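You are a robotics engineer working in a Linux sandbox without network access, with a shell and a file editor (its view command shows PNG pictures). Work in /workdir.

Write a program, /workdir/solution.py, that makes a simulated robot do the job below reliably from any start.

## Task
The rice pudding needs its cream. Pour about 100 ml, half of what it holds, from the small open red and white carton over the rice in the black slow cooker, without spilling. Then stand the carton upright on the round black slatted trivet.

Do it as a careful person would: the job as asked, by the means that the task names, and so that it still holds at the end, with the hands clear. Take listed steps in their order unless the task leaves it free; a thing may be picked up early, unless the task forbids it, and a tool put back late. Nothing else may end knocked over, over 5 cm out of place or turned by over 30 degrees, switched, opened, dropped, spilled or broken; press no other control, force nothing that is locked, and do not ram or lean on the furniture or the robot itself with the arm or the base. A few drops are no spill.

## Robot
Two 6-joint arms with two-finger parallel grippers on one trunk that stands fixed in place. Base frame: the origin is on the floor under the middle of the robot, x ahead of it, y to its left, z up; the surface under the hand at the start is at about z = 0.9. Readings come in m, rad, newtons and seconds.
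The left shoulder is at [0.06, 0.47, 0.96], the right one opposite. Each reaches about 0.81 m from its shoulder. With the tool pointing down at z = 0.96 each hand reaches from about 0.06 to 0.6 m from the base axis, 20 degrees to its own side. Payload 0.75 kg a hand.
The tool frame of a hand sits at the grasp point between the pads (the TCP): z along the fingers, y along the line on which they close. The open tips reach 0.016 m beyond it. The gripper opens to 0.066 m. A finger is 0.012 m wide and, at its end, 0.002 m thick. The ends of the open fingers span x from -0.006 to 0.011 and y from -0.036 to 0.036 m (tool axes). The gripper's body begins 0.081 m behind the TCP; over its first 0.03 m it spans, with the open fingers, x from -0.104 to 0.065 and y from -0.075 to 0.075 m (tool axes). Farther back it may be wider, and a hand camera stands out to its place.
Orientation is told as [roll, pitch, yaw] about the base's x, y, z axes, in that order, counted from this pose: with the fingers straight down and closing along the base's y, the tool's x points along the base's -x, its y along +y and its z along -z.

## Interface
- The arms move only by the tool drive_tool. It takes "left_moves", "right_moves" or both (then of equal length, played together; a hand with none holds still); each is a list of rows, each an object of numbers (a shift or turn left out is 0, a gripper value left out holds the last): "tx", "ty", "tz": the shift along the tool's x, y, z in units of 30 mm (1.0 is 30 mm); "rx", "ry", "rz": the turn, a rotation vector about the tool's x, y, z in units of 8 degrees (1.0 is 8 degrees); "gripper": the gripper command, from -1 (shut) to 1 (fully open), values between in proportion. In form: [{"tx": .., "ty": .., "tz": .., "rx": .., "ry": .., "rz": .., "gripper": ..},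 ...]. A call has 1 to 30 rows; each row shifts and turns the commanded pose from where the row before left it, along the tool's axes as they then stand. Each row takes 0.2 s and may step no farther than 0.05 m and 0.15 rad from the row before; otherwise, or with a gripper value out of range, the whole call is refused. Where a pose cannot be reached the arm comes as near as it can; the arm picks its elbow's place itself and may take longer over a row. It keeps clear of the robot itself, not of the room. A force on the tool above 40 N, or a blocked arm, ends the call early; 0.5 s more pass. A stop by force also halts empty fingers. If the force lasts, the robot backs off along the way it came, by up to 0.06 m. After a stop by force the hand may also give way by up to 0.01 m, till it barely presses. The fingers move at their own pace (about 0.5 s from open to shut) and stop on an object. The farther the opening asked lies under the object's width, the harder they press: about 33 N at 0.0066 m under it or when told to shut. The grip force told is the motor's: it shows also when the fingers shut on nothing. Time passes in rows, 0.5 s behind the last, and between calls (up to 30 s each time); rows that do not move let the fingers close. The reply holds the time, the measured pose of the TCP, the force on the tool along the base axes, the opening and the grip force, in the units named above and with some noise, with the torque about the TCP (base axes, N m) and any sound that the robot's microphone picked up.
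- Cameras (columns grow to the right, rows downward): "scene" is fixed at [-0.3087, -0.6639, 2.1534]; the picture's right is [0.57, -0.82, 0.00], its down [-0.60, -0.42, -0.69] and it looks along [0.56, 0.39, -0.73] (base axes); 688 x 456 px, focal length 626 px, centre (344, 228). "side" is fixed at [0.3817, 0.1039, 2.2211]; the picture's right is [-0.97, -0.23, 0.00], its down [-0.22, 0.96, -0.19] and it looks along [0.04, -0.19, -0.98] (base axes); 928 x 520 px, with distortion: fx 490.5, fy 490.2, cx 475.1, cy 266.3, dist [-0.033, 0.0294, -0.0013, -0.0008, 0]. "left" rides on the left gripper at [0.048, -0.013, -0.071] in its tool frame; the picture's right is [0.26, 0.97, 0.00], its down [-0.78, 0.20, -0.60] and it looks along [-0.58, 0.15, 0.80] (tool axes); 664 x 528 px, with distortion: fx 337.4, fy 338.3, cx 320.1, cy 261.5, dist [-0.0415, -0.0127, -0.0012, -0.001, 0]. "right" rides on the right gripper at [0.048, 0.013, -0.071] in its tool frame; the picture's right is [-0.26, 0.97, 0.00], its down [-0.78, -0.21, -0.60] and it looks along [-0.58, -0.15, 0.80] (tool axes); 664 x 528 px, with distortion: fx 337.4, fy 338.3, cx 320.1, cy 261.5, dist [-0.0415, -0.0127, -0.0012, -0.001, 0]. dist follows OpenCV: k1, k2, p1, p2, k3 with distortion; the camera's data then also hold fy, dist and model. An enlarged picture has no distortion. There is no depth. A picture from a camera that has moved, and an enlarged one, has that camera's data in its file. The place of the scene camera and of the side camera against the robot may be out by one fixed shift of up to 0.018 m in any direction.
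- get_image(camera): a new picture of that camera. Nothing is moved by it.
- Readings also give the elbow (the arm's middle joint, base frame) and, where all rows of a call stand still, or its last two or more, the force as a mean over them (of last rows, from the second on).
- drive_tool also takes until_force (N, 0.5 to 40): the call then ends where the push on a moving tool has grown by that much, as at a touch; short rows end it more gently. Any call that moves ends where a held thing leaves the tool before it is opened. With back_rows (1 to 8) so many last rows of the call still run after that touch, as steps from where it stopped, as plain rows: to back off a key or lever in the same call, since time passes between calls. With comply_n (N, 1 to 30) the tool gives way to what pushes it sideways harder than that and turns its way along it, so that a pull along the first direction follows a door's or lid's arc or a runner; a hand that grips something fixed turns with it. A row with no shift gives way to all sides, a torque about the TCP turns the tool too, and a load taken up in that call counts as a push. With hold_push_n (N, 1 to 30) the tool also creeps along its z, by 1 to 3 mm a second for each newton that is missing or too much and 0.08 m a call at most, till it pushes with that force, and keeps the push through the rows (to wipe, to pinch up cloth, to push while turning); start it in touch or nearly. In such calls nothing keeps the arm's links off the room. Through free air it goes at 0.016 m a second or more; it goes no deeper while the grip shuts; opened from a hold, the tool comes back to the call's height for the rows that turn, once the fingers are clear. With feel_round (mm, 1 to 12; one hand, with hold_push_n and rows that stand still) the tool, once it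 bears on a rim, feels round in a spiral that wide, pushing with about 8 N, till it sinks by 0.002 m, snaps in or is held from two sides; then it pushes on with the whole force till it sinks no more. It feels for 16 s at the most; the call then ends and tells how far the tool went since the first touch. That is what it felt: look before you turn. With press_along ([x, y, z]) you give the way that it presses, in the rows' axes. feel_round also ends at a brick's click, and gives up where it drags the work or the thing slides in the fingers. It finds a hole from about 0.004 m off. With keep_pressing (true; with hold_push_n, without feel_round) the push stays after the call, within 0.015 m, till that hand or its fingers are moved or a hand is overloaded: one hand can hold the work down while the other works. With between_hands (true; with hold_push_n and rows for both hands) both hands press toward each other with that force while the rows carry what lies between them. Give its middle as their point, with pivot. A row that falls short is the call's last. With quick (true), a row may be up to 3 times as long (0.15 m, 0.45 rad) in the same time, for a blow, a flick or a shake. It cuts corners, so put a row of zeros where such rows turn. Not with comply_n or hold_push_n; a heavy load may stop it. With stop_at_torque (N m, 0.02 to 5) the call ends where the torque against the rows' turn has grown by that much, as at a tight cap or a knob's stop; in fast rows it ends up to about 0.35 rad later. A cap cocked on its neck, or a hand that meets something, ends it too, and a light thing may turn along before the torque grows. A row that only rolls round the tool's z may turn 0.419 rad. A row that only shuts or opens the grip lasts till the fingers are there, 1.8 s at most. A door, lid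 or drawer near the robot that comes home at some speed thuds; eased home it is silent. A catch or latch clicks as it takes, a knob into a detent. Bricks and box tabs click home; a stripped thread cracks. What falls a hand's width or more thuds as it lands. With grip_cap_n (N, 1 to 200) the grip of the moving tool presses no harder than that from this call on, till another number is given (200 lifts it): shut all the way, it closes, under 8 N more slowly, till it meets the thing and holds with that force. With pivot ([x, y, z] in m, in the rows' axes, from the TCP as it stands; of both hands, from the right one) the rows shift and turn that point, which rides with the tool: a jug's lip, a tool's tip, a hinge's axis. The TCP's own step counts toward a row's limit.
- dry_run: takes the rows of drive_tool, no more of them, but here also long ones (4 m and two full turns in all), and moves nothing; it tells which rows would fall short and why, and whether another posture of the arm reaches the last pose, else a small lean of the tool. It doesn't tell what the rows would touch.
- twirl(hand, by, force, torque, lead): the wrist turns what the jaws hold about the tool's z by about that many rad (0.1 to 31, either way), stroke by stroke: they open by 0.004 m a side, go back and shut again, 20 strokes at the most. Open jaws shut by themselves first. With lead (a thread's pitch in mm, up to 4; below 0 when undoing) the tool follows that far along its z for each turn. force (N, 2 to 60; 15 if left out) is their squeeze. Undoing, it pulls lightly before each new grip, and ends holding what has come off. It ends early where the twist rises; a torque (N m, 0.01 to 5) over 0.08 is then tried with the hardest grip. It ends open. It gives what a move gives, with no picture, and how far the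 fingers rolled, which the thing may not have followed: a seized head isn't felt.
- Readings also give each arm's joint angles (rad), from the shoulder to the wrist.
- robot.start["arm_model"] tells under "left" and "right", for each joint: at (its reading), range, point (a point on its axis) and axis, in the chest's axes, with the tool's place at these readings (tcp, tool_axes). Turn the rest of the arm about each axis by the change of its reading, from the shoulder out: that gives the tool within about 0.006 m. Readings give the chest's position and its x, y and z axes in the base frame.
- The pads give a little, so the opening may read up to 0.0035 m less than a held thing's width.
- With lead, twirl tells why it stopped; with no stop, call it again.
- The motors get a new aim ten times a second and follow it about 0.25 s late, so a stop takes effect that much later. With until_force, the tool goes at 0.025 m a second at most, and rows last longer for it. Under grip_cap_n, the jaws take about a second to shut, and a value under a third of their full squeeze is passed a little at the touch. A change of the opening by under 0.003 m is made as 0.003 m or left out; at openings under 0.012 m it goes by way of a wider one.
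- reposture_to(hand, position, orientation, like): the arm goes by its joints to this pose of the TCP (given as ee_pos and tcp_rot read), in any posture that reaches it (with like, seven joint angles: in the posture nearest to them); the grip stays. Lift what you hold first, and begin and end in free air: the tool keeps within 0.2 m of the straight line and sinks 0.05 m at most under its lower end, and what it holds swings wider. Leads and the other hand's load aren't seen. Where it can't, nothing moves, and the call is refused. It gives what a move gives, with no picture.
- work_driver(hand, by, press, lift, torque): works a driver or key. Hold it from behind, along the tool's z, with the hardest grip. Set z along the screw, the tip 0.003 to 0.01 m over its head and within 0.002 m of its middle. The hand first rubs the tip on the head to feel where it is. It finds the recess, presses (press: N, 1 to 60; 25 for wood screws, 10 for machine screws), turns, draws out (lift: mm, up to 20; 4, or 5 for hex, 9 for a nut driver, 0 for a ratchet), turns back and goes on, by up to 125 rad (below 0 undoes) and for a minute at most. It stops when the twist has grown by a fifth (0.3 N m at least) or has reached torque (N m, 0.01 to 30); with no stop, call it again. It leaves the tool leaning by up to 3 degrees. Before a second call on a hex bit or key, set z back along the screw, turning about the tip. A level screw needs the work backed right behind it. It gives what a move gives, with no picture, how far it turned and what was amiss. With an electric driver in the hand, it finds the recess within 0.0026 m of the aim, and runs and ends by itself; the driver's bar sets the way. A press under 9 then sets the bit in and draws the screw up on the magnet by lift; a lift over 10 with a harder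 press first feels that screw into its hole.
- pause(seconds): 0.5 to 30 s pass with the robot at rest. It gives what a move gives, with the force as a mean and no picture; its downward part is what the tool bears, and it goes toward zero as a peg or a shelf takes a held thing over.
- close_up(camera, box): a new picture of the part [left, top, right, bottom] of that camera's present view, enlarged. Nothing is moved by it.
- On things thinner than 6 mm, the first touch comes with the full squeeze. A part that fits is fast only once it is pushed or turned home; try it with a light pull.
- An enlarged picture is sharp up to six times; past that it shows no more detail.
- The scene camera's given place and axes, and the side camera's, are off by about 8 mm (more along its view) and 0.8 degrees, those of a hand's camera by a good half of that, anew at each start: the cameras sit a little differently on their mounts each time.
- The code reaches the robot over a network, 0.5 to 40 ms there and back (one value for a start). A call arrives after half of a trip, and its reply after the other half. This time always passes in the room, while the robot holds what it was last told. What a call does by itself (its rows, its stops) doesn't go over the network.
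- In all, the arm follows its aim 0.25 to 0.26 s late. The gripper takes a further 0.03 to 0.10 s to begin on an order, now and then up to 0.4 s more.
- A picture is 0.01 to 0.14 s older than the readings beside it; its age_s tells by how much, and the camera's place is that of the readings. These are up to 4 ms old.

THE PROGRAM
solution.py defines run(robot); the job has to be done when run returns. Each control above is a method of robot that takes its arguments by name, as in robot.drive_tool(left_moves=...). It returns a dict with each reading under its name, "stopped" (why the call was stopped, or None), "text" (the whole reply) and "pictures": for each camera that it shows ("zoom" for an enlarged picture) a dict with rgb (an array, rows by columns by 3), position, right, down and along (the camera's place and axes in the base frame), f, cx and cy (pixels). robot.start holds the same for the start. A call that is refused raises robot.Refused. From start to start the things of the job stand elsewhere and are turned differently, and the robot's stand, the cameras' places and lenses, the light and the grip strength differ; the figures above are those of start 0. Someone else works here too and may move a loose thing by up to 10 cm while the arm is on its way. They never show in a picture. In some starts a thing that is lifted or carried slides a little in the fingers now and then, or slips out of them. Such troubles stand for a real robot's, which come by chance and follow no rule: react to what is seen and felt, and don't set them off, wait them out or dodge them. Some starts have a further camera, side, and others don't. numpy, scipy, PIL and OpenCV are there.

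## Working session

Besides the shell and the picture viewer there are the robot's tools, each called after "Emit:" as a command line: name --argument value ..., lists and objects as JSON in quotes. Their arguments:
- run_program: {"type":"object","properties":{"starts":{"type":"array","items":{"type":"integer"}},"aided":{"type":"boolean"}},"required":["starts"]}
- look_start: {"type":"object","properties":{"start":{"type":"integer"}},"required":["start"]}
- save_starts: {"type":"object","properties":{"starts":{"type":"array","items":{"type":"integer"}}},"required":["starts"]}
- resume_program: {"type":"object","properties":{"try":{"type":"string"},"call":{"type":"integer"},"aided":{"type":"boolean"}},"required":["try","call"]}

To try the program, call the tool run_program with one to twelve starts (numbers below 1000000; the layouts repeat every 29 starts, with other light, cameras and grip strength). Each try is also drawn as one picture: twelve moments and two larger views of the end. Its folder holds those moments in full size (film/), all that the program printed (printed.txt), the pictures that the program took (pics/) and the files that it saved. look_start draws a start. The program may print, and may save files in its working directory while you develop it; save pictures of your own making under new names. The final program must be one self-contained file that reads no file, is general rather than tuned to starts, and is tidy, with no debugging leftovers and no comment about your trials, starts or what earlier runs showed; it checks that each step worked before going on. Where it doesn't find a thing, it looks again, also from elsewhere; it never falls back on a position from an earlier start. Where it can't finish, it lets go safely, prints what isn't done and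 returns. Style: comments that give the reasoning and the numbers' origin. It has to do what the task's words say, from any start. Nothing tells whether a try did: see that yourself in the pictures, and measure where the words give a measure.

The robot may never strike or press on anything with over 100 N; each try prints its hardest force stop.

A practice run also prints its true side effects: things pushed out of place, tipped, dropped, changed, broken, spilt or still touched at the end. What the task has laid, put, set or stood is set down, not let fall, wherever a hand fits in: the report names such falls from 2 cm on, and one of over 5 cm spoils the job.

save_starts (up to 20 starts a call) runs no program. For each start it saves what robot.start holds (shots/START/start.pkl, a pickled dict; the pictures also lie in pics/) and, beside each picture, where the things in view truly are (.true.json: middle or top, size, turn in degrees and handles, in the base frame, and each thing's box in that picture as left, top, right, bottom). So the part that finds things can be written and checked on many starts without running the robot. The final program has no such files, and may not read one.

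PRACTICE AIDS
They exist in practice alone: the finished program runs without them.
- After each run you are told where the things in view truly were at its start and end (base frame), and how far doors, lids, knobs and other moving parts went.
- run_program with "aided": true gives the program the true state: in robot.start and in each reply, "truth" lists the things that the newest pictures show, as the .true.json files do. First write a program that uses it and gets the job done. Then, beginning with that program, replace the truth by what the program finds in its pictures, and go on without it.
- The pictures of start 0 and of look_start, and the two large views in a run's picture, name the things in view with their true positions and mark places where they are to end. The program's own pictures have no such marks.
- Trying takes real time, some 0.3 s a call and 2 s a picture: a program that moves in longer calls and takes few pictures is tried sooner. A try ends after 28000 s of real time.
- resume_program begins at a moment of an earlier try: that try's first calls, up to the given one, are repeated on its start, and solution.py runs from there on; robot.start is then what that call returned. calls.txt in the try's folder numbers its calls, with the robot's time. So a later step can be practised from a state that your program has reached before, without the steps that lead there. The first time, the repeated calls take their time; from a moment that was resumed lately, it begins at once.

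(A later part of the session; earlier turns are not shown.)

Emit:
run_program --starts '[4001,4002,4003,4004,4005,4006,4007,4008,4009,4010,4011,4012]' --aided false

```text
start 4001: the program ran to its end; ended at 209 s after 155 calls; force stops 0; side effects: none; picture: runs/045_start4001/film.png
truly, at the start (base frame, m): heavy cream carton middle [0.39, -0.1, 0.966], turned -90.0 degrees; stoneware crock middle [0.75, -0.4, 1.008], turned -90.0 degrees; trivet middle [0.371, 0.19, 0.909], turned -172.0 degrees; lid middle [0.33, -0.3, 0.905], turned -90.0 degrees; measuring cup middle [0.62, 0.49, 0.926], turned -15.0 degrees; slow cooker dial middle [0.603, -0.4, 0.943], turned to 0.0 degrees (shut 0.0, open 180.0); stoneware jug middle [0.62, -0.606, 0.993], turned 94.0 degrees; cinnamon sugar jar middle [0.594, -0.28, 0.981], turned -90.0 degrees; sponge middle [0.6, 0.66, 0.916]; top drawer middle [0.495, 0.425, 0.778], slid to 0.0 (shut 0.0, open 0.465); wooden spoon middle [0.702, -0.34, 1.042], turned -5.0 degrees; spoon middle [0.61, 0.37, 0.909], turned 10.0 degrees
truly, at the end (base frame, m): heavy cream carton middle [0.382, 0.203, 0.984], turned -91.0 degrees; stoneware crock middle [0.75, -0.4, 1.008], turned -90.0 degrees; trivet middle [0.371, 0.19, 0.909], turned -173.0 degrees; mesh strainer middle [0.57, 0.009, 1.018], turned -38.0 degrees; salt shaker middle [0.566, -0.144, 0.935], turned -90.0 degrees; mixing bowl middle [0.611, -0.024, 0.974], turned -90.0 degrees; cinnamon sugar jar middle [0.594, -0.28, 0.981], turned -90.0 degrees; wooden spoon middle [0.703, -0.34, 1.042], turned -5.0 degrees; lid middle [0.33, -0.3, 0.905], turned -90.0 degrees; cork stopper middle [0.747, -0.111, 0.974], turned -60.0 degrees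; slow cooker dial middle [0.603, -0.4, 0.943], turned to 0.0 degrees (shut 0.0, open 180.0); spice jar middle [0.747, -0.111, 0.937], turned -60.0 degrees; syrup bottle middle [0.816, -0.101, 1.014], turned -125.0 degrees
truly, parts that move: slow cooker dial turns from 0 (shut) to 180 (open) degrees: 0 at the start, 0 to 0 on the way, 0 at the end; top drawer slides from 0 (shut) to 465 (open) mm: 0 at the start, 0 to 0 on the way, 0 at the end; clear jar wire bail turns from 0 (shut) to 104 (open) degrees: 104 at the start, 104 to 104 on the way, 104 at the end
While standing the carton on the trivet: the carton has slid in the left hand.
Done.

start 4002: the program ran to its end; ended at 179 s after 134 calls; force stops 0; side effects: none; picture: runs/045_start4002/film.png
truly, at the start (base frame, m): heavy cream carton middle [0.39, -0.05, 0.966], turned -90.0 degrees; stoneware crock middle [0.75, -0.35, 1.008], turned -90.0 degrees; trivet middle [0.356, 0.221, 0.909], turned 5.0 degrees; lid middle [0.33, -0.25, 0.905], turned -90.0 degrees; stoneware jug middle [0.62, -0.556, 0.993], turned 94.0 degrees; measuring cup middle [0.62, 0.54, 0.926], turned -15.0 degrees; slow cooker dial middle [0.603, -0.35, 0.943], turned to 0.0 degrees (shut 0.0, open 180.0); cinnamon sugar jar middle [0.594, -0.23, 0.981], turned -90.0 degrees; spoon middle [0.61, 0.42, 0.909], turned 10.0 degrees; top drawer middle [0.495, 0.475, 0.778], slid to 0.0 (shut 0.0, open 0.465)
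truly, at the end (base frame, m): heavy cream carton middle [0.357, 0.219, 0.984], turned -90.0 degrees; stoneware crock middle [0.75, -0.35, 1.008], turned -90.0 degrees; trivet middle [0.356, 0.221, 0.909], turned 5.0 degrees; mesh strainer middle [0.57, 0.059, 1.018], turned -38.0 degrees; cinnamon sugar jar middle [0.594, -0.23, 0.981], turned -90.0 degrees; salt shaker middle [0.566, -0.094, 0.935], turned -90.0 degrees; lid middle [0.33, -0.25, 0.905], turned -90.0 degrees; mixing bowl middle [0.611, 0.026, 0.974], turned -90.0 degrees; wooden spoon middle [0.703, -0.29, 1.042], turned -5.0 degrees; slow cooker dial middle [0.603, -0.35, 0.943], turned to 0.0 degrees (shut 0.0, open 180.0); cork stopper middle [0.747, -0.061, 0.974], turned -60.0 degrees
truly, parts that move: slow cooker dial turns from 0 (shut) to 180 (open) degrees: 0 at the start, 0 to 0 on the way, 0 at the end; top drawer slides from 0 (shut) to 465 (open) mm: 0 at the start, 0 to 0 on the way, 0 at the end; clear jar wire bail turns from 0 (shut) to 104 (open) degrees: 104 at the start, 104 to 104 on the way, 104 at the end
Done.

start 4003: the program ran to its end; ended at 250 s after 177 calls; force stops 0; side effects: none; picture: runs/045_start4003/film.png
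truly, at the start (base frame, m): heavy cream carton middle [0.39, 0.0, 0.966], turned -90.0 degrees; stoneware crock middle [0.75, -0.3, 1.008], turned -90.0 degrees; trivet middle [0.357, 0.274, 0.909], turned -115.0 degrees; stoneware jug middle [0.62, -0.506, 0.993], turned 94.0 degrees; lid middle [0.33, -0.2, 0.905], turned -90.0 degrees; measuring cup middle [0.62, 0.59, 0.926], turned -15.0 degrees; slow cooker dial middle [0.603, -0.3, 0.943], turned to 0.0 degrees (shut 0.0, open 180.0); spoon middle [0.61, 0.47, 0.909], turned 10.0 degrees; top drawer middle [0.495, 0.525, 0.778], slid to 0.0 (shut 0.0, open 0.465)
truly, at the end (base frame, m): heavy cream carton middle [0.359, 0.271, 0.984], turned -92.0 degrees; stoneware crock middle [0.75, -0.3, 1.008], turned -90.0 degrees; trivet middle [0.357, 0.274, 0.909], turned -115.0 degrees; cinnamon sugar jar middle [0.594, -0.18, 0.981], turned -90.0 degrees; lid middle [0.33, -0.2, 0.905], turned -90.0 degrees; salt shaker middle [0.566, -0.044, 0.935], turned -90.0 degrees; wooden spoon middle [0.703, -0.24, 1.042], turned -5.0 degrees; mesh strainer middle [0.57, 0.109, 1.018], turned -38.0 degrees; slow cooker dial middle [0.603, -0.3, 0.943], turned to 0.0 degrees (shut 0.0, open 180.0); mixing bowl middle [0.611, 0.076, 0.974], turned -90.0 degrees; cork stopper middle [0.747, -0.011, 0.974], turned -60.0 degrees
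truly, parts that move: slow cooker dial turns from 0 (shut) to 180 (open) degrees: 0 at the start, 0 to 0 on the way, 0 at the end; top drawer slides from 0 (shut) to 465 (open) mm: 0 at the start, 0 to 0 on the way, 0 at the end; clear jar wire bail turns from 0 (shut) to 104 (open) degrees: 104 at the start, 104 to 104 on the way, 104 at the end
While pouring the cream: the carton has slid in the right hand.
Done.

start 4004: the program ran to its end; ended at 178 s after 132 calls; force stops 0; side effects: none; picture: runs/045_start4004/film.png
truly, at the start (base frame, m): heavy cream carton middle [0.39, -0.15, 0.966], turned -90.0 degrees; stoneware crock middle [0.75, -0.45, 1.008], turned -90.0 degrees; trivet middle [0.353, 0.181, 0.909], turned 74.0 degrees; lid middle [0.33, -0.35, 0.905], turned -90.0 degrees; slow cooker dial middle [0.603, -0.45, 0.943], turned to 0.0 degrees (shut 0.0, open 180.0); measuring cup middle [0.62, 0.44, 0.926], turned -15.0 degrees; cinnamon sugar jar middle [0.594, -0.33, 0.981], turned -90.0 degrees; stoneware jug middle [0.62, -0.656, 0.993], turned 94.0 degrees; sponge middle [0.6, 0.61, 0.916]; wooden spoon middle [0.702, -0.39, 1.042], turned -5.0 degrees; top drawer middle [0.495, 0.375, 0.778], slid to 0.0 (shut 0.0, open 0.465); spoon middle [0.61, 0.32, 0.909], turned 10.0 degrees; salt shaker middle [0.566, -0.194, 0.935], turned -90.0 degrees
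truly, at the end (base frame, m): heavy cream carton middle [0.365, 0.178, 0.984], turned -91.0 degrees; stoneware crock middle [0.75, -0.45, 1.008], turned -90.0 degrees; trivet middle [0.353, 0.181, 0.909], turned 74.0 degrees; mesh strainer middle [0.57, -0.041, 1.018], turned -38.0 degrees; mixing bowl middle [0.611, -0.074, 0.974], turned -90.0 degrees; salt shaker middle [0.566, -0.194, 0.935], turned -90.0 degrees; cinnamon sugar jar middle [0.594, -0.33, 0.981], turned -90.0 degrees; lid middle [0.33, -0.35, 0.905], turned -90.0 degrees; cork stopper middle [0.747, -0.161, 0.974], turned -60.0 degrees; wooden spoon middle [0.703, -0.39, 1.042], turned -5.0 degrees
truly, parts that move: slow cooker dial turns from 0 (shut) to 180 (open) degrees: 0 at the start, 0 to 0 on the way, 0 at the end; top drawer slides from 0 (shut) to 465 (open) mm: 0 at the start, 0 to 0 on the way, 0 at the end; clear jar wire bail turns from 0 (shut) to 104 (open) degrees: 104 at the start, 104 to 104 on the way, 104 at the end; second drawer slides from 0 (shut) to 465 (open) mm: 0 at the start, 0 to 0 on the way, 0 at the end
Done.

start 4005: the program ran to its end; ended at 181 s after 135 calls; force stops 0; side effects: none; picture: runs/045_start4005/film.png
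truly, at the start (base frame, m): heavy cream carton middle [0.39, -0.05, 0.966], turned -90.0 degrees; stoneware crock middle [0.75, -0.35, 1.008], turned -90.0 degrees; trivet middle [0.363, 0.175, 0.909], turned 0.0 degrees; lid middle [0.33, -0.25, 0.905], turned -90.0 degrees; stoneware jug middle [0.62, -0.556, 0.993], turned 94.0 degrees; measuring cup middle [0.62, 0.54, 0.926], turned -15.0 degrees; slow cooker dial middle [0.603, -0.35, 0.943], turned to 0.0 degrees (shut 0.0, open 180.0); spoon middle [0.61, 0.42, 0.909], turned 10.0 degrees; top drawer middle [0.495, 0.475, 0.778], slid to 0.0 (shut 0.0, open 0.465); cinnamon sugar jar middle [0.594, -0.23, 0.981], turned -90.0 degrees
truly, at the end (base frame, m): heavy cream carton middle [0.342, 0.161, 0.984], turned -117.0 degrees; stoneware crock middle [0.75, -0.35, 1.008], turned -90.0 degrees; trivet middle [0.363, 0.175, 0.909], turned 0.0 degrees; mesh strainer middle [0.57, 0.059, 1.018], turned -38.0 degrees; cinnamon sugar jar middle [0.594, -0.23, 0.981], turned -90.0 degrees; salt shaker middle [0.566, -0.094, 0.935], turned -90.0 degrees; lid middle [0.33, -0.25, 0.905], turned -90.0 degrees; mixing bowl middle [0.611, 0.026, 0.974], turned -90.0 degrees; wooden spoon middle [0.703, -0.29, 1.042], turned -5.0 degrees; slow cooker dial middle [0.603, -0.35, 0.943], turned to 0.0 degrees (shut 0.0, open 180.0); cork stopper middle [0.747, -0.061, 0.974], turned -60.0 degrees
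truly, parts that move: slow cooker dial turns from 0 (shut) to 180 (open) degrees: 0 at the start, 0 to 0 on the way, 0 at the end; top drawer slides from 0 (shut) to 465 (open) mm: 0 at the start, 0 to 0 on the way, 0 at the end; clear jar wire bail turns from 0 (shut) to 104 (open) degrees: 104 at the start, 104 to 104 on the way, 104 at the end
Done.

start 4006: the program ran to its end; ended at 181 s after 134 calls; force stops 0; side effects: none; picture: runs/045_start4006/film.png
truly, at the start (base frame, m): heavy cream carton middle [0.39, -0.05, 0.966], turned -90.0 degrees; stoneware crock middle [0.75, -0.35, 1.008], turned -90.0 degrees; trivet middle [0.382, 0.287, 0.909], turned -18.0 degrees; lid middle [0.33, -0.25, 0.905], turned -90.0 degrees; stoneware jug middle [0.62, -0.556, 0.993], turned 94.0 degrees; measuring cup middle [0.62, 0.54, 0.926], turned -15.0 degrees; slow cooker dial middle [0.603, -0.35, 0.943], turned to 0.0 degrees (shut 0.0, open 180.0); spoon middle [0.61, 0.42, 0.909], turned 10.0 degrees; cinnamon sugar jar middle [0.594, -0.23, 0.981], turned -90.0 degrees; top drawer middle [0.495, 0.475, 0.778], slid to 0.0 (shut 0.0, open 0.465)
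truly, at the end (base frame, m): heavy cream carton middle [0.393, 0.28, 0.984], turned -91.0 degrees; stoneware crock middle [0.75, -0.35, 1.008], turned -90.0 degrees; trivet middle [0.382, 0.287, 0.909], turned -18.0 degrees; mesh strainer middle [0.57, 0.059, 1.018], turned -38.0 degrees; salt shaker middle [0.566, -0.094, 0.935], turned -90.0 degrees; cinnamon sugar jar middle [0.594, -0.23, 0.981], turned -90.0 degrees; lid middle [0.33, -0.25, 0.905], turned -90.0 degrees; mixing bowl middle [0.611, 0.026, 0.974], turned -90.0 degrees; wooden spoon middle [0.703, -0.29, 1.042], turned -5.0 degrees; slow cooker dial middle [0.603, -0.35, 0.943], turned to 0.0 degrees (shut 0.0, open 180.0); cork stopper middle [0.747, -0.061, 0.974], turned -60.0 degrees
truly, parts that move: slow cooker dial turns from 0 (shut) to 180 (open) degrees: 0 at the start, 0 to 0 on the way, 0 at the end; top drawer slides from 0 (shut) to 465 (open) mm: 0 at the start, 0 to 0 on the way, 0 at the end; clear jar wire bail turns from 0 (shut) to 104 (open) degrees: 104 at the start, 104 to 104 on the way, 104 at the end; gingerbread paper tag turns from 0 (shut) to 110 (open) degrees: -0 at the start, -0 to -0 on the way, -0 at the end; second drawer slides from 0 (shut) to 465 (open) mm: 0 at the start, 0 to 0 on the way, 0 at the end
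Done.

start 4007: the program ran to its end; ended at 236 s after 175 calls; force stops 0; side effects: none; picture: runs/045_start4007/film.png
truly, at the start (base frame, m): heavy cream carton middle [0.39, -0.05, 0.966], turned -90.0 degrees; stoneware crock middle [0.75, -0.35, 1.008], turned -90.0 degrees; trivet middle [0.352, 0.137, 0.909], turned -164.0 degrees; lid middle [0.33, -0.25, 0.905], turned -90.0 degrees; stoneware jug middle [0.62, -0.556, 0.993], turned 94.0 degrees; measuring cup middle [0.62, 0.54, 0.926], turned -15.0 degrees; slow cooker dial middle [0.603, -0.35, 0.943], turned to 0.0 degrees (shut 0.0, open 180.0); spoon middle [0.61, 0.42, 0.909], turned 10.0 degrees; cinnamon sugar jar middle [0.594, -0.23, 0.981], turned -90.0 degrees; top drawer middle [0.495, 0.475, 0.778], slid to 0.0 (shut 0.0, open 0.465)
truly, at the end (base frame, m): heavy cream carton middle [0.361, 0.133, 0.984], turned -90.0 degrees; stoneware crock middle [0.75, -0.35, 1.008], turned -90.0 degrees; trivet middle [0.352, 0.137, 0.909], turned -164.0 degrees; lid middle [0.33, -0.25, 0.905], turned -90.0 degrees; cinnamon sugar jar middle [0.594, -0.23, 0.981], turned -90.0 degrees; salt shaker middle [0.566, -0.094, 0.935], turned -90.0 degrees; wooden spoon middle [0.703, -0.29, 1.042], turned -5.0 degrees; slow cooker dial middle [0.603, -0.35, 0.943], turned to 0.0 degrees (shut 0.0, open 180.0); mesh strainer middle [0.57, 0.059, 1.018], turned -38.0 degrees; mixing bowl middle [0.611, 0.026, 0.974], turned -90.0 degrees
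truly, parts that move: slow cooker dial turns from 0 (shut) to 180 (open) degrees: 0 at the start, 0 to 0 on the way, 0 at the end; top drawer slides from 0 (shut) to 465 (open) mm: 0 at the start, 0 to 0 on the way, 0 at the end; clear jar wire bail turns from 0 (shut) to 104 (open) degrees: 104 at the start, 104 to 104 on the way, 104 at the end; gingerbread paper tag turns from 0 (shut) to 110 (open) degrees: -0 at the start, -0 to -0 on the way, -0 at the end
While standing the carton on the trivet: the carton has slid in the left hand.
While standing the carton on the trivet: the left arm stopped: stopped in row 3 (left hand): the held thing left the tool; the commanded pose is now the measured one.
While clearing the hands: the carton is not in the left hand.
Done.

start 4008: the program ran to its end; ended at 207 s after 157 calls; force stops 0; side effects: none; picture: runs/045_start4008/film.png
truly, at the start (base frame, m): heavy cream carton middle [0.39, -0.1, 0.966], turned -90.0 degrees; stoneware crock middle [0.75, -0.4, 1.008], turned -90.0 degrees; trivet middle [0.334, 0.098, 0.909], turned 170.0 degrees; lid middle [0.33, -0.3, 0.905], turned -90.0 degrees; measuring cup middle [0.62, 0.49, 0.926], turned -15.0 degrees; slow cooker dial middle [0.603, -0.4, 0.943], turned to 0.0 degrees (shut 0.0, open 180.0); stoneware jug middle [0.62, -0.606, 0.993], turned 94.0 degrees; cinnamon sugar jar middle [0.594, -0.28, 0.981], turned -90.0 degrees; top drawer middle [0.495, 0.425, 0.778], slid to 0.0 (shut 0.0, open 0.465); sponge middle [0.6, 0.66, 0.916]; spoon middle [0.61, 0.37, 0.909], turned 10.0 degrees; wooden spoon middle [0.702, -0.34, 1.042], turned -5.0 degrees
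truly, at the end (base frame, m): heavy cream carton middle [0.346, 0.096, 0.984], turned -89.0 degrees; stoneware crock middle [0.75, -0.4, 1.008], turned -90.0 degrees; trivet middle [0.334, 0.098, 0.909], turned 170.0 degrees; cinnamon sugar jar middle [0.594, -0.28, 0.981], turned -90.0 degrees; lid middle [0.33, -0.3, 0.905], turned -90.0 degrees; salt shaker middle [0.566, -0.144, 0.935], turned -90.0 degrees; mesh strainer middle [0.57, 0.009, 1.018], turned -38.0 degrees; wooden spoon middle [0.703, -0.34, 1.042], turned -5.0 degrees; mixing bowl middle [0.611, -0.024, 0.974], turned -90.0 degrees; slow cooker dial middle [0.603, -0.4, 0.943], turned to 0.0 degrees (shut 0.0, open 180.0); cork stopper middle [0.747, -0.111, 0.974], turned -60.0 degrees
truly, parts that move: slow cooker dial turns from 0 (shut) to 180 (open) degrees: 0 at the start, 0 to 0 on the way, 0 at the end; top drawer slides from 0 (shut) to 465 (open) mm: 0 at the start, 0 to 0 on the way, 0 at the end; clear jar wire bail turns from 0 (shut) to 104 (open) degrees: 104 at the start, 104 to 104 on the way, 104 at the end
While pouring the cream: the carton has slid in the right hand.
Done.

start 4009: the program ran to its end; ended at 215 s after 158 calls; force stops 0; side effects: none; picture: runs/045_start4009/film.png
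truly, at the start (base frame, m): heavy cream carton middle [0.39, -0.1, 0.966], turned -90.0 degrees; stoneware crock middle [0.75, -0.4, 1.008], turned -90.0 degrees; trivet middle [0.331, 0.192, 0.909], turned 84.0 degrees; lid middle [0.33, -0.3, 0.905], turned -90.0 degrees; measuring cup middle [0.62, 0.49, 0.926], turned -15.0 degrees; slow cooker dial middle [0.603, -0.4, 0.943], turned to 0.0 degrees (shut 0.0, open 180.0); stoneware jug middle [0.62, -0.606, 0.993], turned 94.0 degrees; cinnamon sugar jar middle [0.594, -0.28, 0.981], turned -90.0 degrees; sponge middle [0.6, 0.66, 0.916]; top drawer middle [0.495, 0.425, 0.778], slid to 0.0 (shut 0.0, open 0.465); spoon middle [0.61, 0.37, 0.909], turned 10.0 degrees; wooden spoon middle [0.702, -0.34, 1.042], turned -5.0 degrees
truly, at the end (base frame, m): heavy cream carton middle [0.341, 0.187, 0.984], turned -91.0 degrees; stoneware crock middle [0.75, -0.4, 1.008], turned -90.0 degrees; trivet middle [0.331, 0.192, 0.909], turned 84.0 degrees; mesh strainer middle [0.57, 0.009, 1.018], turned -38.0 degrees; mixing bowl middle [0.611, -0.024, 0.974], turned -90.0 degrees; salt shaker middle [0.566, -0.144, 0.935], turned -90.0 degrees; cinnamon sugar jar middle [0.594, -0.28, 0.981], turned -90.0 degrees; wooden spoon middle [0.703, -0.34, 1.042], turned -5.0 degrees; lid middle [0.33, -0.3, 0.905], turned -90.0 degrees; cork stopper middle [0.747, -0.111, 0.974], turned -60.0 degrees; spice jar middle [0.747, -0.111, 0.937], turned -60.0 degrees; slow cooker dial middle [0.603, -0.4, 0.943], turned to 0.0 degrees (shut 0.0, open 180.0); syrup bottle middle [0.816, -0.101, 1.014], turned -125.0 degrees
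truly, parts that move: slow cooker dial turns from 0 (shut) to 180 (open) degrees: 0 at the start, 0 to 0 on the way, 0 at the end; top drawer slides from 0 (shut) to 465 (open) mm: 0 at the start, 0 to 0 on the way, 0 at the end; clear jar wire bail turns from 0 (shut) to 104 (open) degrees: 104 at the start, 104 to 104 on the way, 104 at the end
While standing the carton on the trivet: the left arm stopped: stopped in row 10 (left hand): the held thing left the tool; the commanded pose is now the measured one.
While clearing the hands: the carton is not in the left hand.
Done.

start 4010: the program ran to its end; ended at 178 s after 134 calls; force stops 0; side effects: none; picture: runs/045_start4010/film.png
truly, at the start (base frame, m): heavy cream carton middle [0.39, -0.05, 0.966], turned -90.0 degrees; stoneware crock middle [0.75, -0.35, 1.008], turned -90.0 degrees; trivet middle [0.353, 0.205, 0.909], turned -81.0 degrees; lid middle [0.33, -0.25, 0.905], turned -90.0 degrees; stoneware jug middle [0.62, -0.556, 0.993], turned 94.0 degrees; measuring cup middle [0.62, 0.54, 0.926], turned -15.0 degrees; slow cooker dial middle [0.603, -0.35, 0.943], turned to 0.0 degrees (shut 0.0, open 180.0); cinnamon sugar jar middle [0.594, -0.23, 0.981], turned -90.0 degrees; spoon middle [0.61, 0.42, 0.909], turned 10.0 degrees; top drawer middle [0.495, 0.475, 0.778], slid to 0.0 (shut 0.0, open 0.465)
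truly, at the end (base frame, m): heavy cream carton middle [0.357, 0.2, 0.984], turned -90.0 degrees; stoneware crock middle [0.75, -0.35, 1.008], turned -90.0 degrees; trivet middle [0.353, 0.205, 0.909], turned -81.0 degrees; mesh strainer middle [0.57, 0.059, 1.018], turned -38.0 degrees; cinnamon sugar jar middle [0.594, -0.23, 0.981], turned -90.0 degrees; salt shaker middle [0.566, -0.094, 0.935], turned -90.0 degrees; lid middle [0.33, -0.25, 0.905], turned -90.0 degrees; mixing bowl middle [0.611, 0.026, 0.974], turned -90.0 degrees; wooden spoon middle [0.703, -0.29, 1.042], turned -5.0 degrees; slow cooker dial middle [0.603, -0.35, 0.943], turned to 0.0 degrees (shut 0.0, open 180.0); cork stopper middle [0.747, -0.061, 0.974], turned -60.0 degrees
truly, parts that move: slow cooker dial turns from 0 (shut) to 180 (open) degrees: 0 at the start, 0 to 0 on the way, 0 at the end; top drawer slides from 0 (shut) to 465 (open) mm: 0 at the start, 0 to 0 on the way, 0 at the end; clear jar wire bail turns from 0 (shut) to 104 (open) degrees: 104 at the start, 104 to 104 on the way, 104 at the end
Done.

start 4011: the program ran to its end; ended at 178 s after 133 calls; force stops 0; side effects: none; picture: runs/045_start4011/film.png
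truly, at the start (base frame, m): heavy cream carton middle [0.39, 0.0, 0.966], turned -90.0 degrees; stoneware crock middle [0.75, -0.3, 1.008], turned -90.0 degrees; trivet middle [0.341, 0.255, 0.909], turned -104.0 degrees; stoneware jug middle [0.62, -0.506, 0.993], turned 94.0 degrees; lid middle [0.33, -0.2, 0.905], turned -90.0 degrees; measuring cup middle [0.62, 0.59, 0.926], turned -15.0 degrees; slow cooker dial middle [0.603, -0.3, 0.943], turned to 0.0 degrees (shut 0.0, open 180.0); spoon middle [0.61, 0.47, 0.909], turned 10.0 degrees; top drawer middle [0.495, 0.525, 0.778], slid to 0.0 (shut 0.0, open 0.465)
truly, at the end (base frame, m): heavy cream carton middle [0.352, 0.25, 0.984], turned -90.0 degrees; stoneware crock middle [0.75, -0.3, 1.008], turned -90.0 degrees; trivet middle [0.341, 0.255, 0.909], turned -104.0 degrees; cinnamon sugar jar middle [0.594, -0.18, 0.981], turned -90.0 degrees; lid middle [0.33, -0.2, 0.905], turned -90.0 degrees; salt shaker middle [0.566, -0.044, 0.935], turned -90.0 degrees; mesh strainer middle [0.57, 0.109, 1.018], turned -38.0 degrees; wooden spoon middle [0.703, -0.24, 1.042], turned -5.0 degrees; mixing bowl middle [0.611, 0.076, 0.974], turned -90.0 degrees; slow cooker dial middle [0.603, -0.3, 0.943], turned to 0.0 degrees (shut 0.0, open 180.0)
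truly, parts that move: slow cooker dial turns from 0 (shut) to 180 (open) degrees: 0 at the start, 0 to 0 on the way, 0 at the end; top drawer slides from 0 (shut) to 465 (open) mm: 0 at the start, 0 to 0 on the way, 0 at the end; clear jar wire bail turns from 0 (shut) to 104 (open) degrees: 104 at the start, 104 to 104 on the way, 104 at the end
Done.

start 4012: the program ran to its end; ended at 203 s after 149 calls; force stops 0; side effects: none; picture: runs/045_start4012/film.png
truly, at the start (base frame, m): heavy cream carton middle [0.39, -0.05, 0.966], turned -90.0 degrees; stoneware crock middle [0.75, -0.35, 1.008], turned -90.0 degrees; trivet middle [0.339, 0.158, 0.909], turned 95.0 degrees; lid middle [0.33, -0.25, 0.905], turned -90.0 degrees; stoneware jug middle [0.62, -0.556, 0.993], turned 94.0 degrees; measuring cup middle [0.62, 0.54, 0.926], turned -15.0 degrees; slow cooker dial middle [0.603, -0.35, 0.943], turned to 0.0 degrees (shut 0.0, open 180.0); cinnamon sugar jar middle [0.594, -0.23, 0.981], turned -90.0 degrees; spoon middle [0.61, 0.42, 0.909], turned 10.0 degrees; top drawer middle [0.495, 0.475, 0.778], slid to 0.0 (shut 0.0, open 0.465)
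truly, at the end (base frame, m): heavy cream carton middle [0.348, 0.156, 0.984], turned -89.0 degrees; stoneware crock middle [0.75, -0.35, 1.008], turned -90.0 degrees; trivet middle [0.339, 0.158, 0.909], turned 95.0 degrees; cinnamon sugar jar middle [0.594, -0.23, 0.981], turned -90.0 degrees; mesh strainer middle [0.57, 0.059, 1.018], turned -38.0 degrees; salt shaker middle [0.566, -0.094, 0.935], turned -90.0 degrees; wooden spoon middle [0.703, -0.29, 1.042], turned -5.0 degrees; lid middle [0.33, -0.25, 0.905], turned -90.0 degrees; mixing bowl middle [0.611, 0.026, 0.974], turned -90.0 degrees; slow cooker dial middle [0.603, -0.35, 0.943], turned to 0.0 degrees (shut 0.0, open 180.0); cork stopper middle [0.747, -0.061, 0.974], turned -60.0 degrees; spice jar middle [0.747, -0.061, 0.937], turned -60.0 degrees
truly, parts that move: slow cooker dial turns from 0 (shut) to 180 (open) degrees: 0 at the start, 0 to 0 on the way, 0 at the end; top drawer slides from 0 (shut) to 465 (open) mm: 0 at the start, 0 to 0 on the way, 0 at the end; clear jar wire bail turns from 0 (shut) to 104 (open) degrees: 104 at the start, 104 to 104 on the way, 104 at the end
While standing the carton on the trivet: the left arm stopped: stopped in row 8 (left hand): the held thing left the tool; the commanded pose is now the measured one.
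While clearing the hands: the carton is not in the left hand.
Done.
```

```bash
cd /workdir && cmp solution.py dev/final_v6.py && echo same && ls runs | tail -30 && ls runs/045_start4005 runs/045_start4005/pics runs/045_start4005/film && cat runs/045_start4005/printed.txt
```

```text
same
040_start2103
040_start2104
040_start2105
040_start2106
040_start2107
040_start2108
040_start2109
040_start2110
044_start2109
044_start24
044_start3021
044_start3023
044_start3025
044_start3037
044_start3040
044_start3054
044_start34
044_start36
045_start4001
045_start4002
045_start4003
045_start4004
045_start4005
045_start4006
045_start4007
045_start4008
045_start4009
045_start4010
045_start4011
045_start4012
runs/045_start4005:
calls.txt
film
film.png
pics
printed.txt
solution.py

runs/045_start4005/film:
00_0s.png
01_19s.png
02_31s.png
03_53s.png
04_63s.png
05_79s.png
06_94s.png
07_105s.png
08_111s.png
09_132s.png
10_152s.png
11_181s.png

runs/045_start4005/pics:
000_left.json
000_left.png
000_right.json
000_right.png
000_scene.json
000_scene.png
000_side.json
000_side.png
004_right.json
004_right.png
006_right.json
006_right.png
007_scene.json
007_scene.png
009_right.json
009_right.png
012_right.json
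012_right.png
014_right.json
014_right.png
017_right.json
017_right.png
021_right.json
021_right.png
023_right.json
023_right.png
025_right.json
025_right.png
028_right.json
028_right.png
030_right.json
030_right.png
034_right.json
034_right.png
037_right.json
037_right.png
039_right.json
039_right.png
041_right.json
041_right.png
043_right.json
043_right.png
046_right.json
046_right.png
048_right.json
048_right.png
050_right.json
050_right.png
052_right.json
052_right.png
055_right.json
055_right.png
057_right.json
057_right.png
059_right.json
059_right.png
061_right.json
061_right.png
064_right.json
064_right.png
066_right.json
066_right.png
068_right.json
068_right.png
070_right.json
070_right.png
073_right.json
073_right.png
075_right.json
075_right.png
077_right.json
077_right.png
079_right.json
079_right.png
082_right.json
082_right.png
084_right.json
084_right.png
086_right.json
086_right.png
090_right.json
090_right.png
094_right.json
094_right.png
100_scene.json
100_scene.png
101_right.json
101_right.png
104_scene.json
104_scene.png
105_right.json
105_right.png
107_right.json
107_right.png
109_right.json
109_right.png
111_right.json
111_right.png
118_right.json
118_right.png
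122_left.json
122_left.png
124_left.json
124_left.png
127_left.json
127_left.png
129_left.json
129_left.png
133_left.json
133_left.png
135_left.json
135_left.png
137_left.json
137_left.png
138_left.json
138_left.png
139_right.json
139_right.png
142_left.json
142_left.png
143_right.json
143_right.png
145_left.json
145_left.png
146_right.json
146_right.png
147_left.json
147_left.png
149_left.json
149_left.png
151_left.json
151_left.png
154_left.json
154_left.png
158_left.json
158_left.png
159_right.json
159_right.png
Done.
```

View /workdir/runs/045_start4005/film.png

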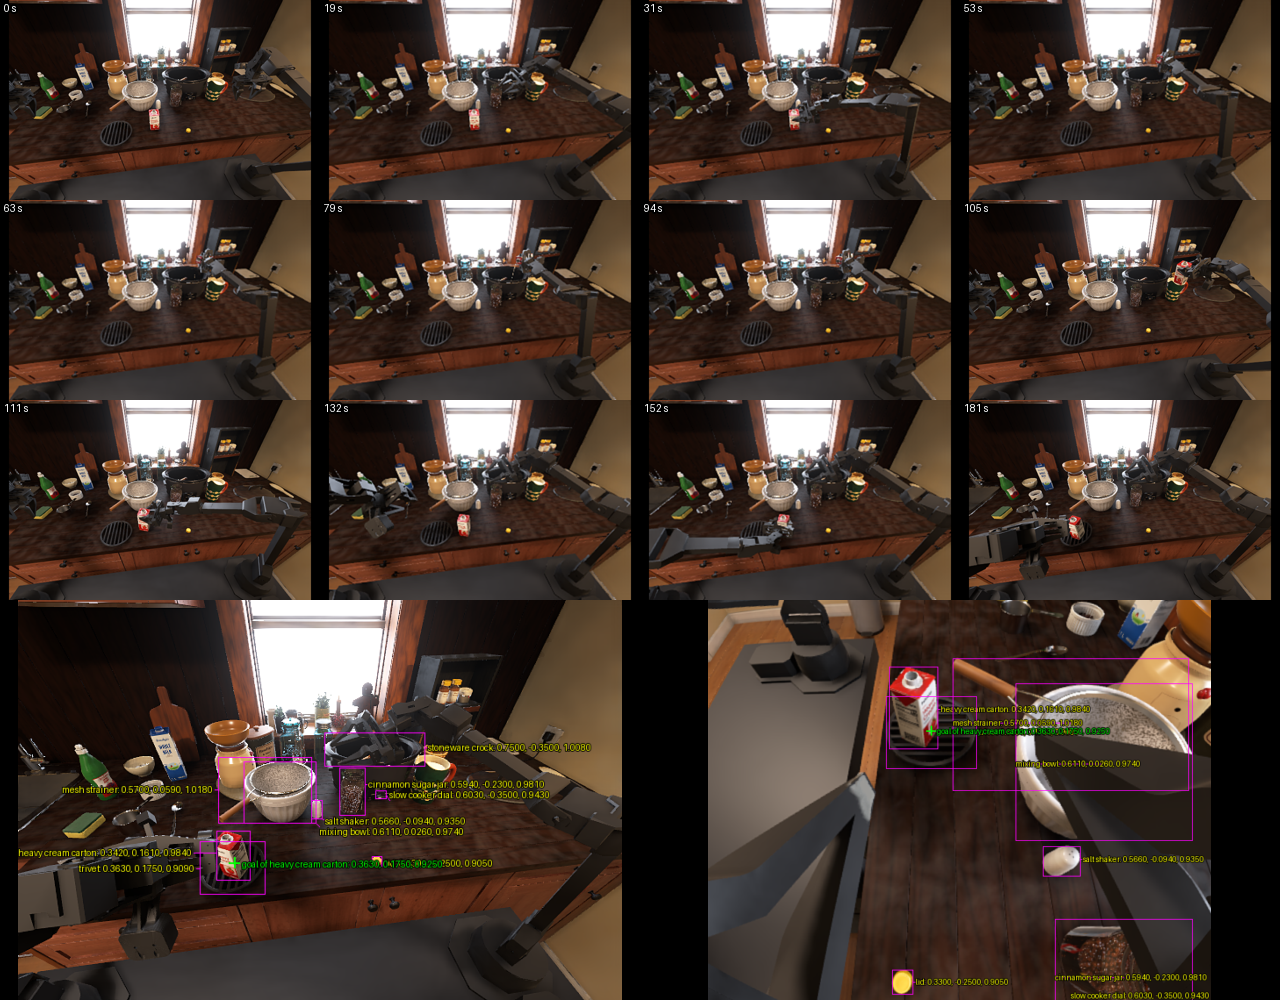

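```bash
cd /workdir && tail -32 runs/045_start4005/calls.txt | cut -c1-260; python3 - <<'E'
from PIL import Image, ImageDraw
import glob
d='runs/045_start4005/pics/'
names=['135_left','137_left','138_left','139_right','142_left','143_right','145_left','146_right','147_left','149_left','151_left','154_left','158_left','159_right']
W,H=398,317
im=Image.new('RGB',(W*4,H*4))
for i,n in enumerate(names):
    p=Image.open(d+n+'.png').resize((W,H)); ImageDraw.Draw(p).text((4,4),n,fill=(255,255,0)); im.paste(p,((i%4)*W,(i//4)*H))
im.save('dev/m_4005.png')
E
```

```text
104 138.4 s get_image
105 142.9 s drive_tool
106 142.9 s get_image
107 147.4 s drive_tool
108 147.4 s get_image
109 151.6 s drive_tool
110 153.5 s drive_tool
111 153.5 s get_image
112 155.8 s drive_tool
113 155.8 s get_image
114 157.1 s drive_tool
115 157.2 s get_image
116 157.3 s get_image
117 157.6 s get_image
118 163.5 s drive_tool
119 163.6 s get_image
120 163.7 s get_image
121 166.8 s drive_tool
122 166.8 s get_image
123 166.9 s get_image
124 168.6 s get_image
125 169.9 s drive_tool
126 169.9 s get_image
127 171.2 s drive_tool
128 171.2 s get_image
129 172.9 s drive_tool
130 172.9 s get_image
131 175.4 s drive_tool
132 177.6 s drive_tool
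133 179.7 s drive_tool
134 179.7 s get_image
135 181.0 s get_image
```

View /workdir/dev/m_4005.png

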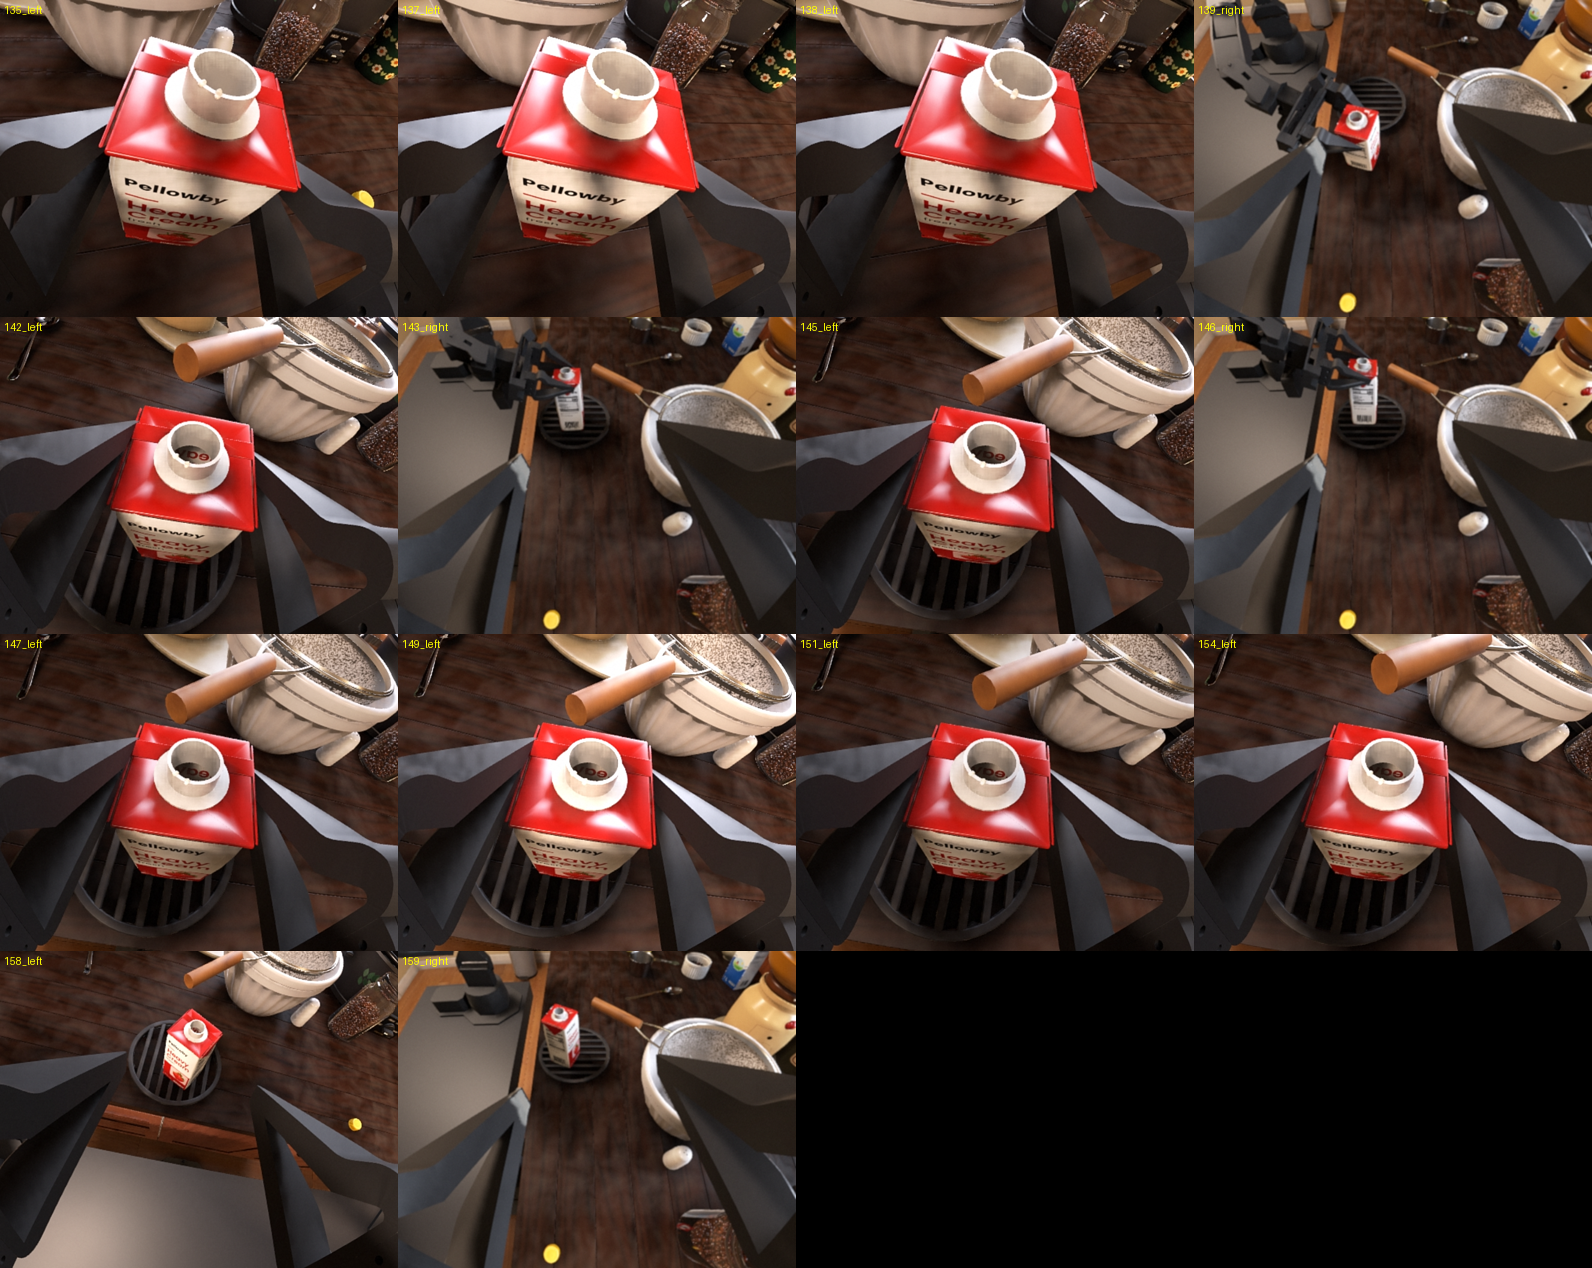

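```bash
cd /workdir && wc -l solution.py && ls dev/parts && grep -n "^def \|^class \|    def " solution.py
```

```text
1047 solution.py
0_head.py
1_vision.py
2_arm.py
3_steps.py
4_pour.py
5_run.py
39:class Trouble(Exception):
45:def turn(vector):
49:def turn_vector(matrix):
53:def unit(v):
57:def frame(position=(0, 0, 0), axes=np.eye(3)):
63:def upright(position, yaw=0.0):
67:def heading(direction):
71:def tilt(pose):
75:def apart(a, b):
80:def carried(pose, points):
84:def hand(position, azimuth, pitch, roll=0.0):
90:def grid(*axes):
94:def ring(radius, z, n):
100:def segment(a, b, n):
105:def joined(edges):
111:class View:
114:    def __init__(self, picture, correction=np.eye(4)):
123:    def project(self, points):
133:    def sees(self, points):
137:    def pixels_per_m(self, point):
140:    def sample(self, image, points):
145:    def steps(self, points, tangents, blur):
158:    def plan(self, around, reach, cell):
165:def climb(score, x, spread, rounds=8, tries=300):
177:def support(steps, half):
183:def disc_mean(image, inner, outer):
190:def best_of(points, scores):
195:def sift(score, guesses):
200:def fit_fingers(views, opening):
205:    def score(shifts, blur):
214:def flange_edge(eye, n):
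221:def carton_edges(eye):
247:def fit_carton(view, guess, slack=0.012):
257:    def pose():
264:        def score(guesses):
276:def best_fit(view, guesses):
280:def follow_slide(view, tool, held):
293:    def score(slides, blur):
310:def carton_colours(view, feet):
323:def find_carton(view, around, reach):
330:def like_rice(rgb):
337:def find_rice(view, around, reach):
347:def rice_share(view, middle):
353:def find_trivet(view, around, reach, least=0.14):
372:        def score_rim(shifts):
381:def find_handle(view, trivet, behind):
393:def below_lip(view, carton):
406:class Arm:
419:    def __init__(self, robot, side):
435:    def read(self, name):
438:    def joints(self):
441:    def read_pose(self):
444:    def chain(self, angles):
454:    def true_pose(self, readings):
457:    def pose(self):
460:    def carton(self):
463:    def reaches(self, place):
466:    def solve(self, pose, readings):
477:    def drive(self, path):
495:    def move(self, *poses, speed=0.15, spin=25.0):
510:    def swing(self, pose):
523:    def allow_for_lag(self):
527:    def grip(self, command, **options):
530:    def let_go(self):
534:    def snap(self):
541:    def view(self, shot):
546:    def note_fingers(self, picture):
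551:    def learn_offsets(self, readings, carton, level):
561:        def misfit(offsets):
574:def eased(seconds):
588:def fixed_views(robot):
594:def look_down_at(arm, place):
601:def search(arm, finder):
603:    def views():
613:def locate_rice(arm):
630:def locate_trivet(arm):
636:def sight_carton(arm, expected):
651:def locate_carton(arm, places):
672:def facing(carton, azimuth):
677:def rise(arm):
685:def line_up(arm, carton):
712:def check_hold(arm, fresh=False):
727:def check_grip(arm):
737:def standing(arm, foot, azimuth):
749:def pick_up(arm, carton):
763:def set_down(arm, foot, azimuth):
785:def make_safe(arm):
814:def pouring_way(arm, rice):
827:def roll_to(arm, wanted, rate=12):
835:def tip_till_it_runs(arm):
857:def tip_on(arm, end):
874:def hand_over_spot(trivet):
879:def place_on(trivet, handle):
892:class Job:
895:    def __init__(self, robot):
904:    def pour(self):
934:    def hand_over(self):
949:    def take_lookout(self):
960:    def watch(self, carton):
979:    def carry_over(self):
1000:    def stand_on_trivet(self):
1022:def attempt(action, doing, robot):
1031:def run(robot):
1035:    def clear_hands():
```

```bash
cd /workdir && cat dev/mk2.sh; cat dev/chk37.py; ls dev | head -150
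```

```text
# usage: mk2.sh [extra.py ...]  -> solution.py with harness;  mk2.sh final -> clean
cd /workdir/dev
if [ "$1" = final ]; then cat parts/*.py > ../solution.py; else cat parts/*.py "$@" harness.py > ../solution.py; fi
import sys, glob, re, numpy as np, cv2
run = sys.argv[1]
mid, end = [], []
for d in sorted(glob.glob(f'/workdir/runs/{run}_start*')):
    calls = [l.split() for l in open(d + '/calls.txt') if l[0].isdigit()]
    kinds = [c[3] for c in calls]
    p = kinds.index('pause')
    i = p - 1
    while kinds[i] == 'get_image' and kinds[i - 1] == 'drive_tool' and float(calls[i][1]) - float(calls[i - 2][1]) < 2.2:
        i -= 2
    steps = (p - 1 - i) // 2
    shots = sorted(glob.glob(d + '/pics/*_right.png'))
    # the film moment nearest the middle of the pour
    t = float(calls[p - 10][1])
    n_img = sum(k == 'get_image' for k in kinds[:p - 8])
    pics = sorted(f for f in glob.glob(d + '/pics/*.png') if not f.split('/')[-1].startswith('000'))
    for ims, f in ((mid, pics[n_img - 1]), (end, shots[-1])):
        im = cv2.resize(cv2.imread(f), (266, 211), interpolation=cv2.INTER_AREA)
        cv2.putText(im, d[-4:], (4, 16), 0, .5, (0, 255, 255), 1); ims.append(im)
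    print(d[-4:], 'one-degree steps', steps, 'last pause call', calls[len(kinds) - 1 - kinds[::-1].index('pause')][0])
ims = mid + end
cv2.imwrite(f'/workdir/dev/m_{run}.png', np.vstack([np.hstack(ims[i:i + 6]) for i in range(0, 24, 6)]))
a.png
b.png
ba.pkl
base.py
base2.py
chk22.py
chk37.py
common.py
cposes.pkl
dump.py
ed.py
exp.py
f4.py
fake.py
fake2.py
fake3.py
final_v4.py
final_v6.py
fing.py
fing2.py
fing3.py
fing4.py
ft.py
harness.py
herr.py
hf.py
kin.py
lag.py
lg.sh
lk.py
m_022_end.png
m_022_mid.png
m_037.png
m_4005.png
m_onset22.png
m_onset37.png
m_patches.png
m_rice9.png
mem.py
mk.sh
mk2.sh
mv.py
nofixed.py
nopour.py
off.pkl
on22.py
on37.py
ons.pkl
ons.py
ons2.py
ons3.py
ons4.py
p1.png
p6.png
p9.png
parts
parts_v1
parts_v2
parts_v3
parts_v4
parts_v5
parts_v6
pw.py
rc.py
rest.py
rice10.py
rice9.py
rimdrop.py
slides.py
t1.py
t2.py
t3.py
t4.py
tc.py
tc2.py
tc3.py
tc4.py
tc5.py
tcal.py
tj.py
tobs.py
tr.py
ts.pkl
ts.py
ts2.py
vis.py
wet.py
```

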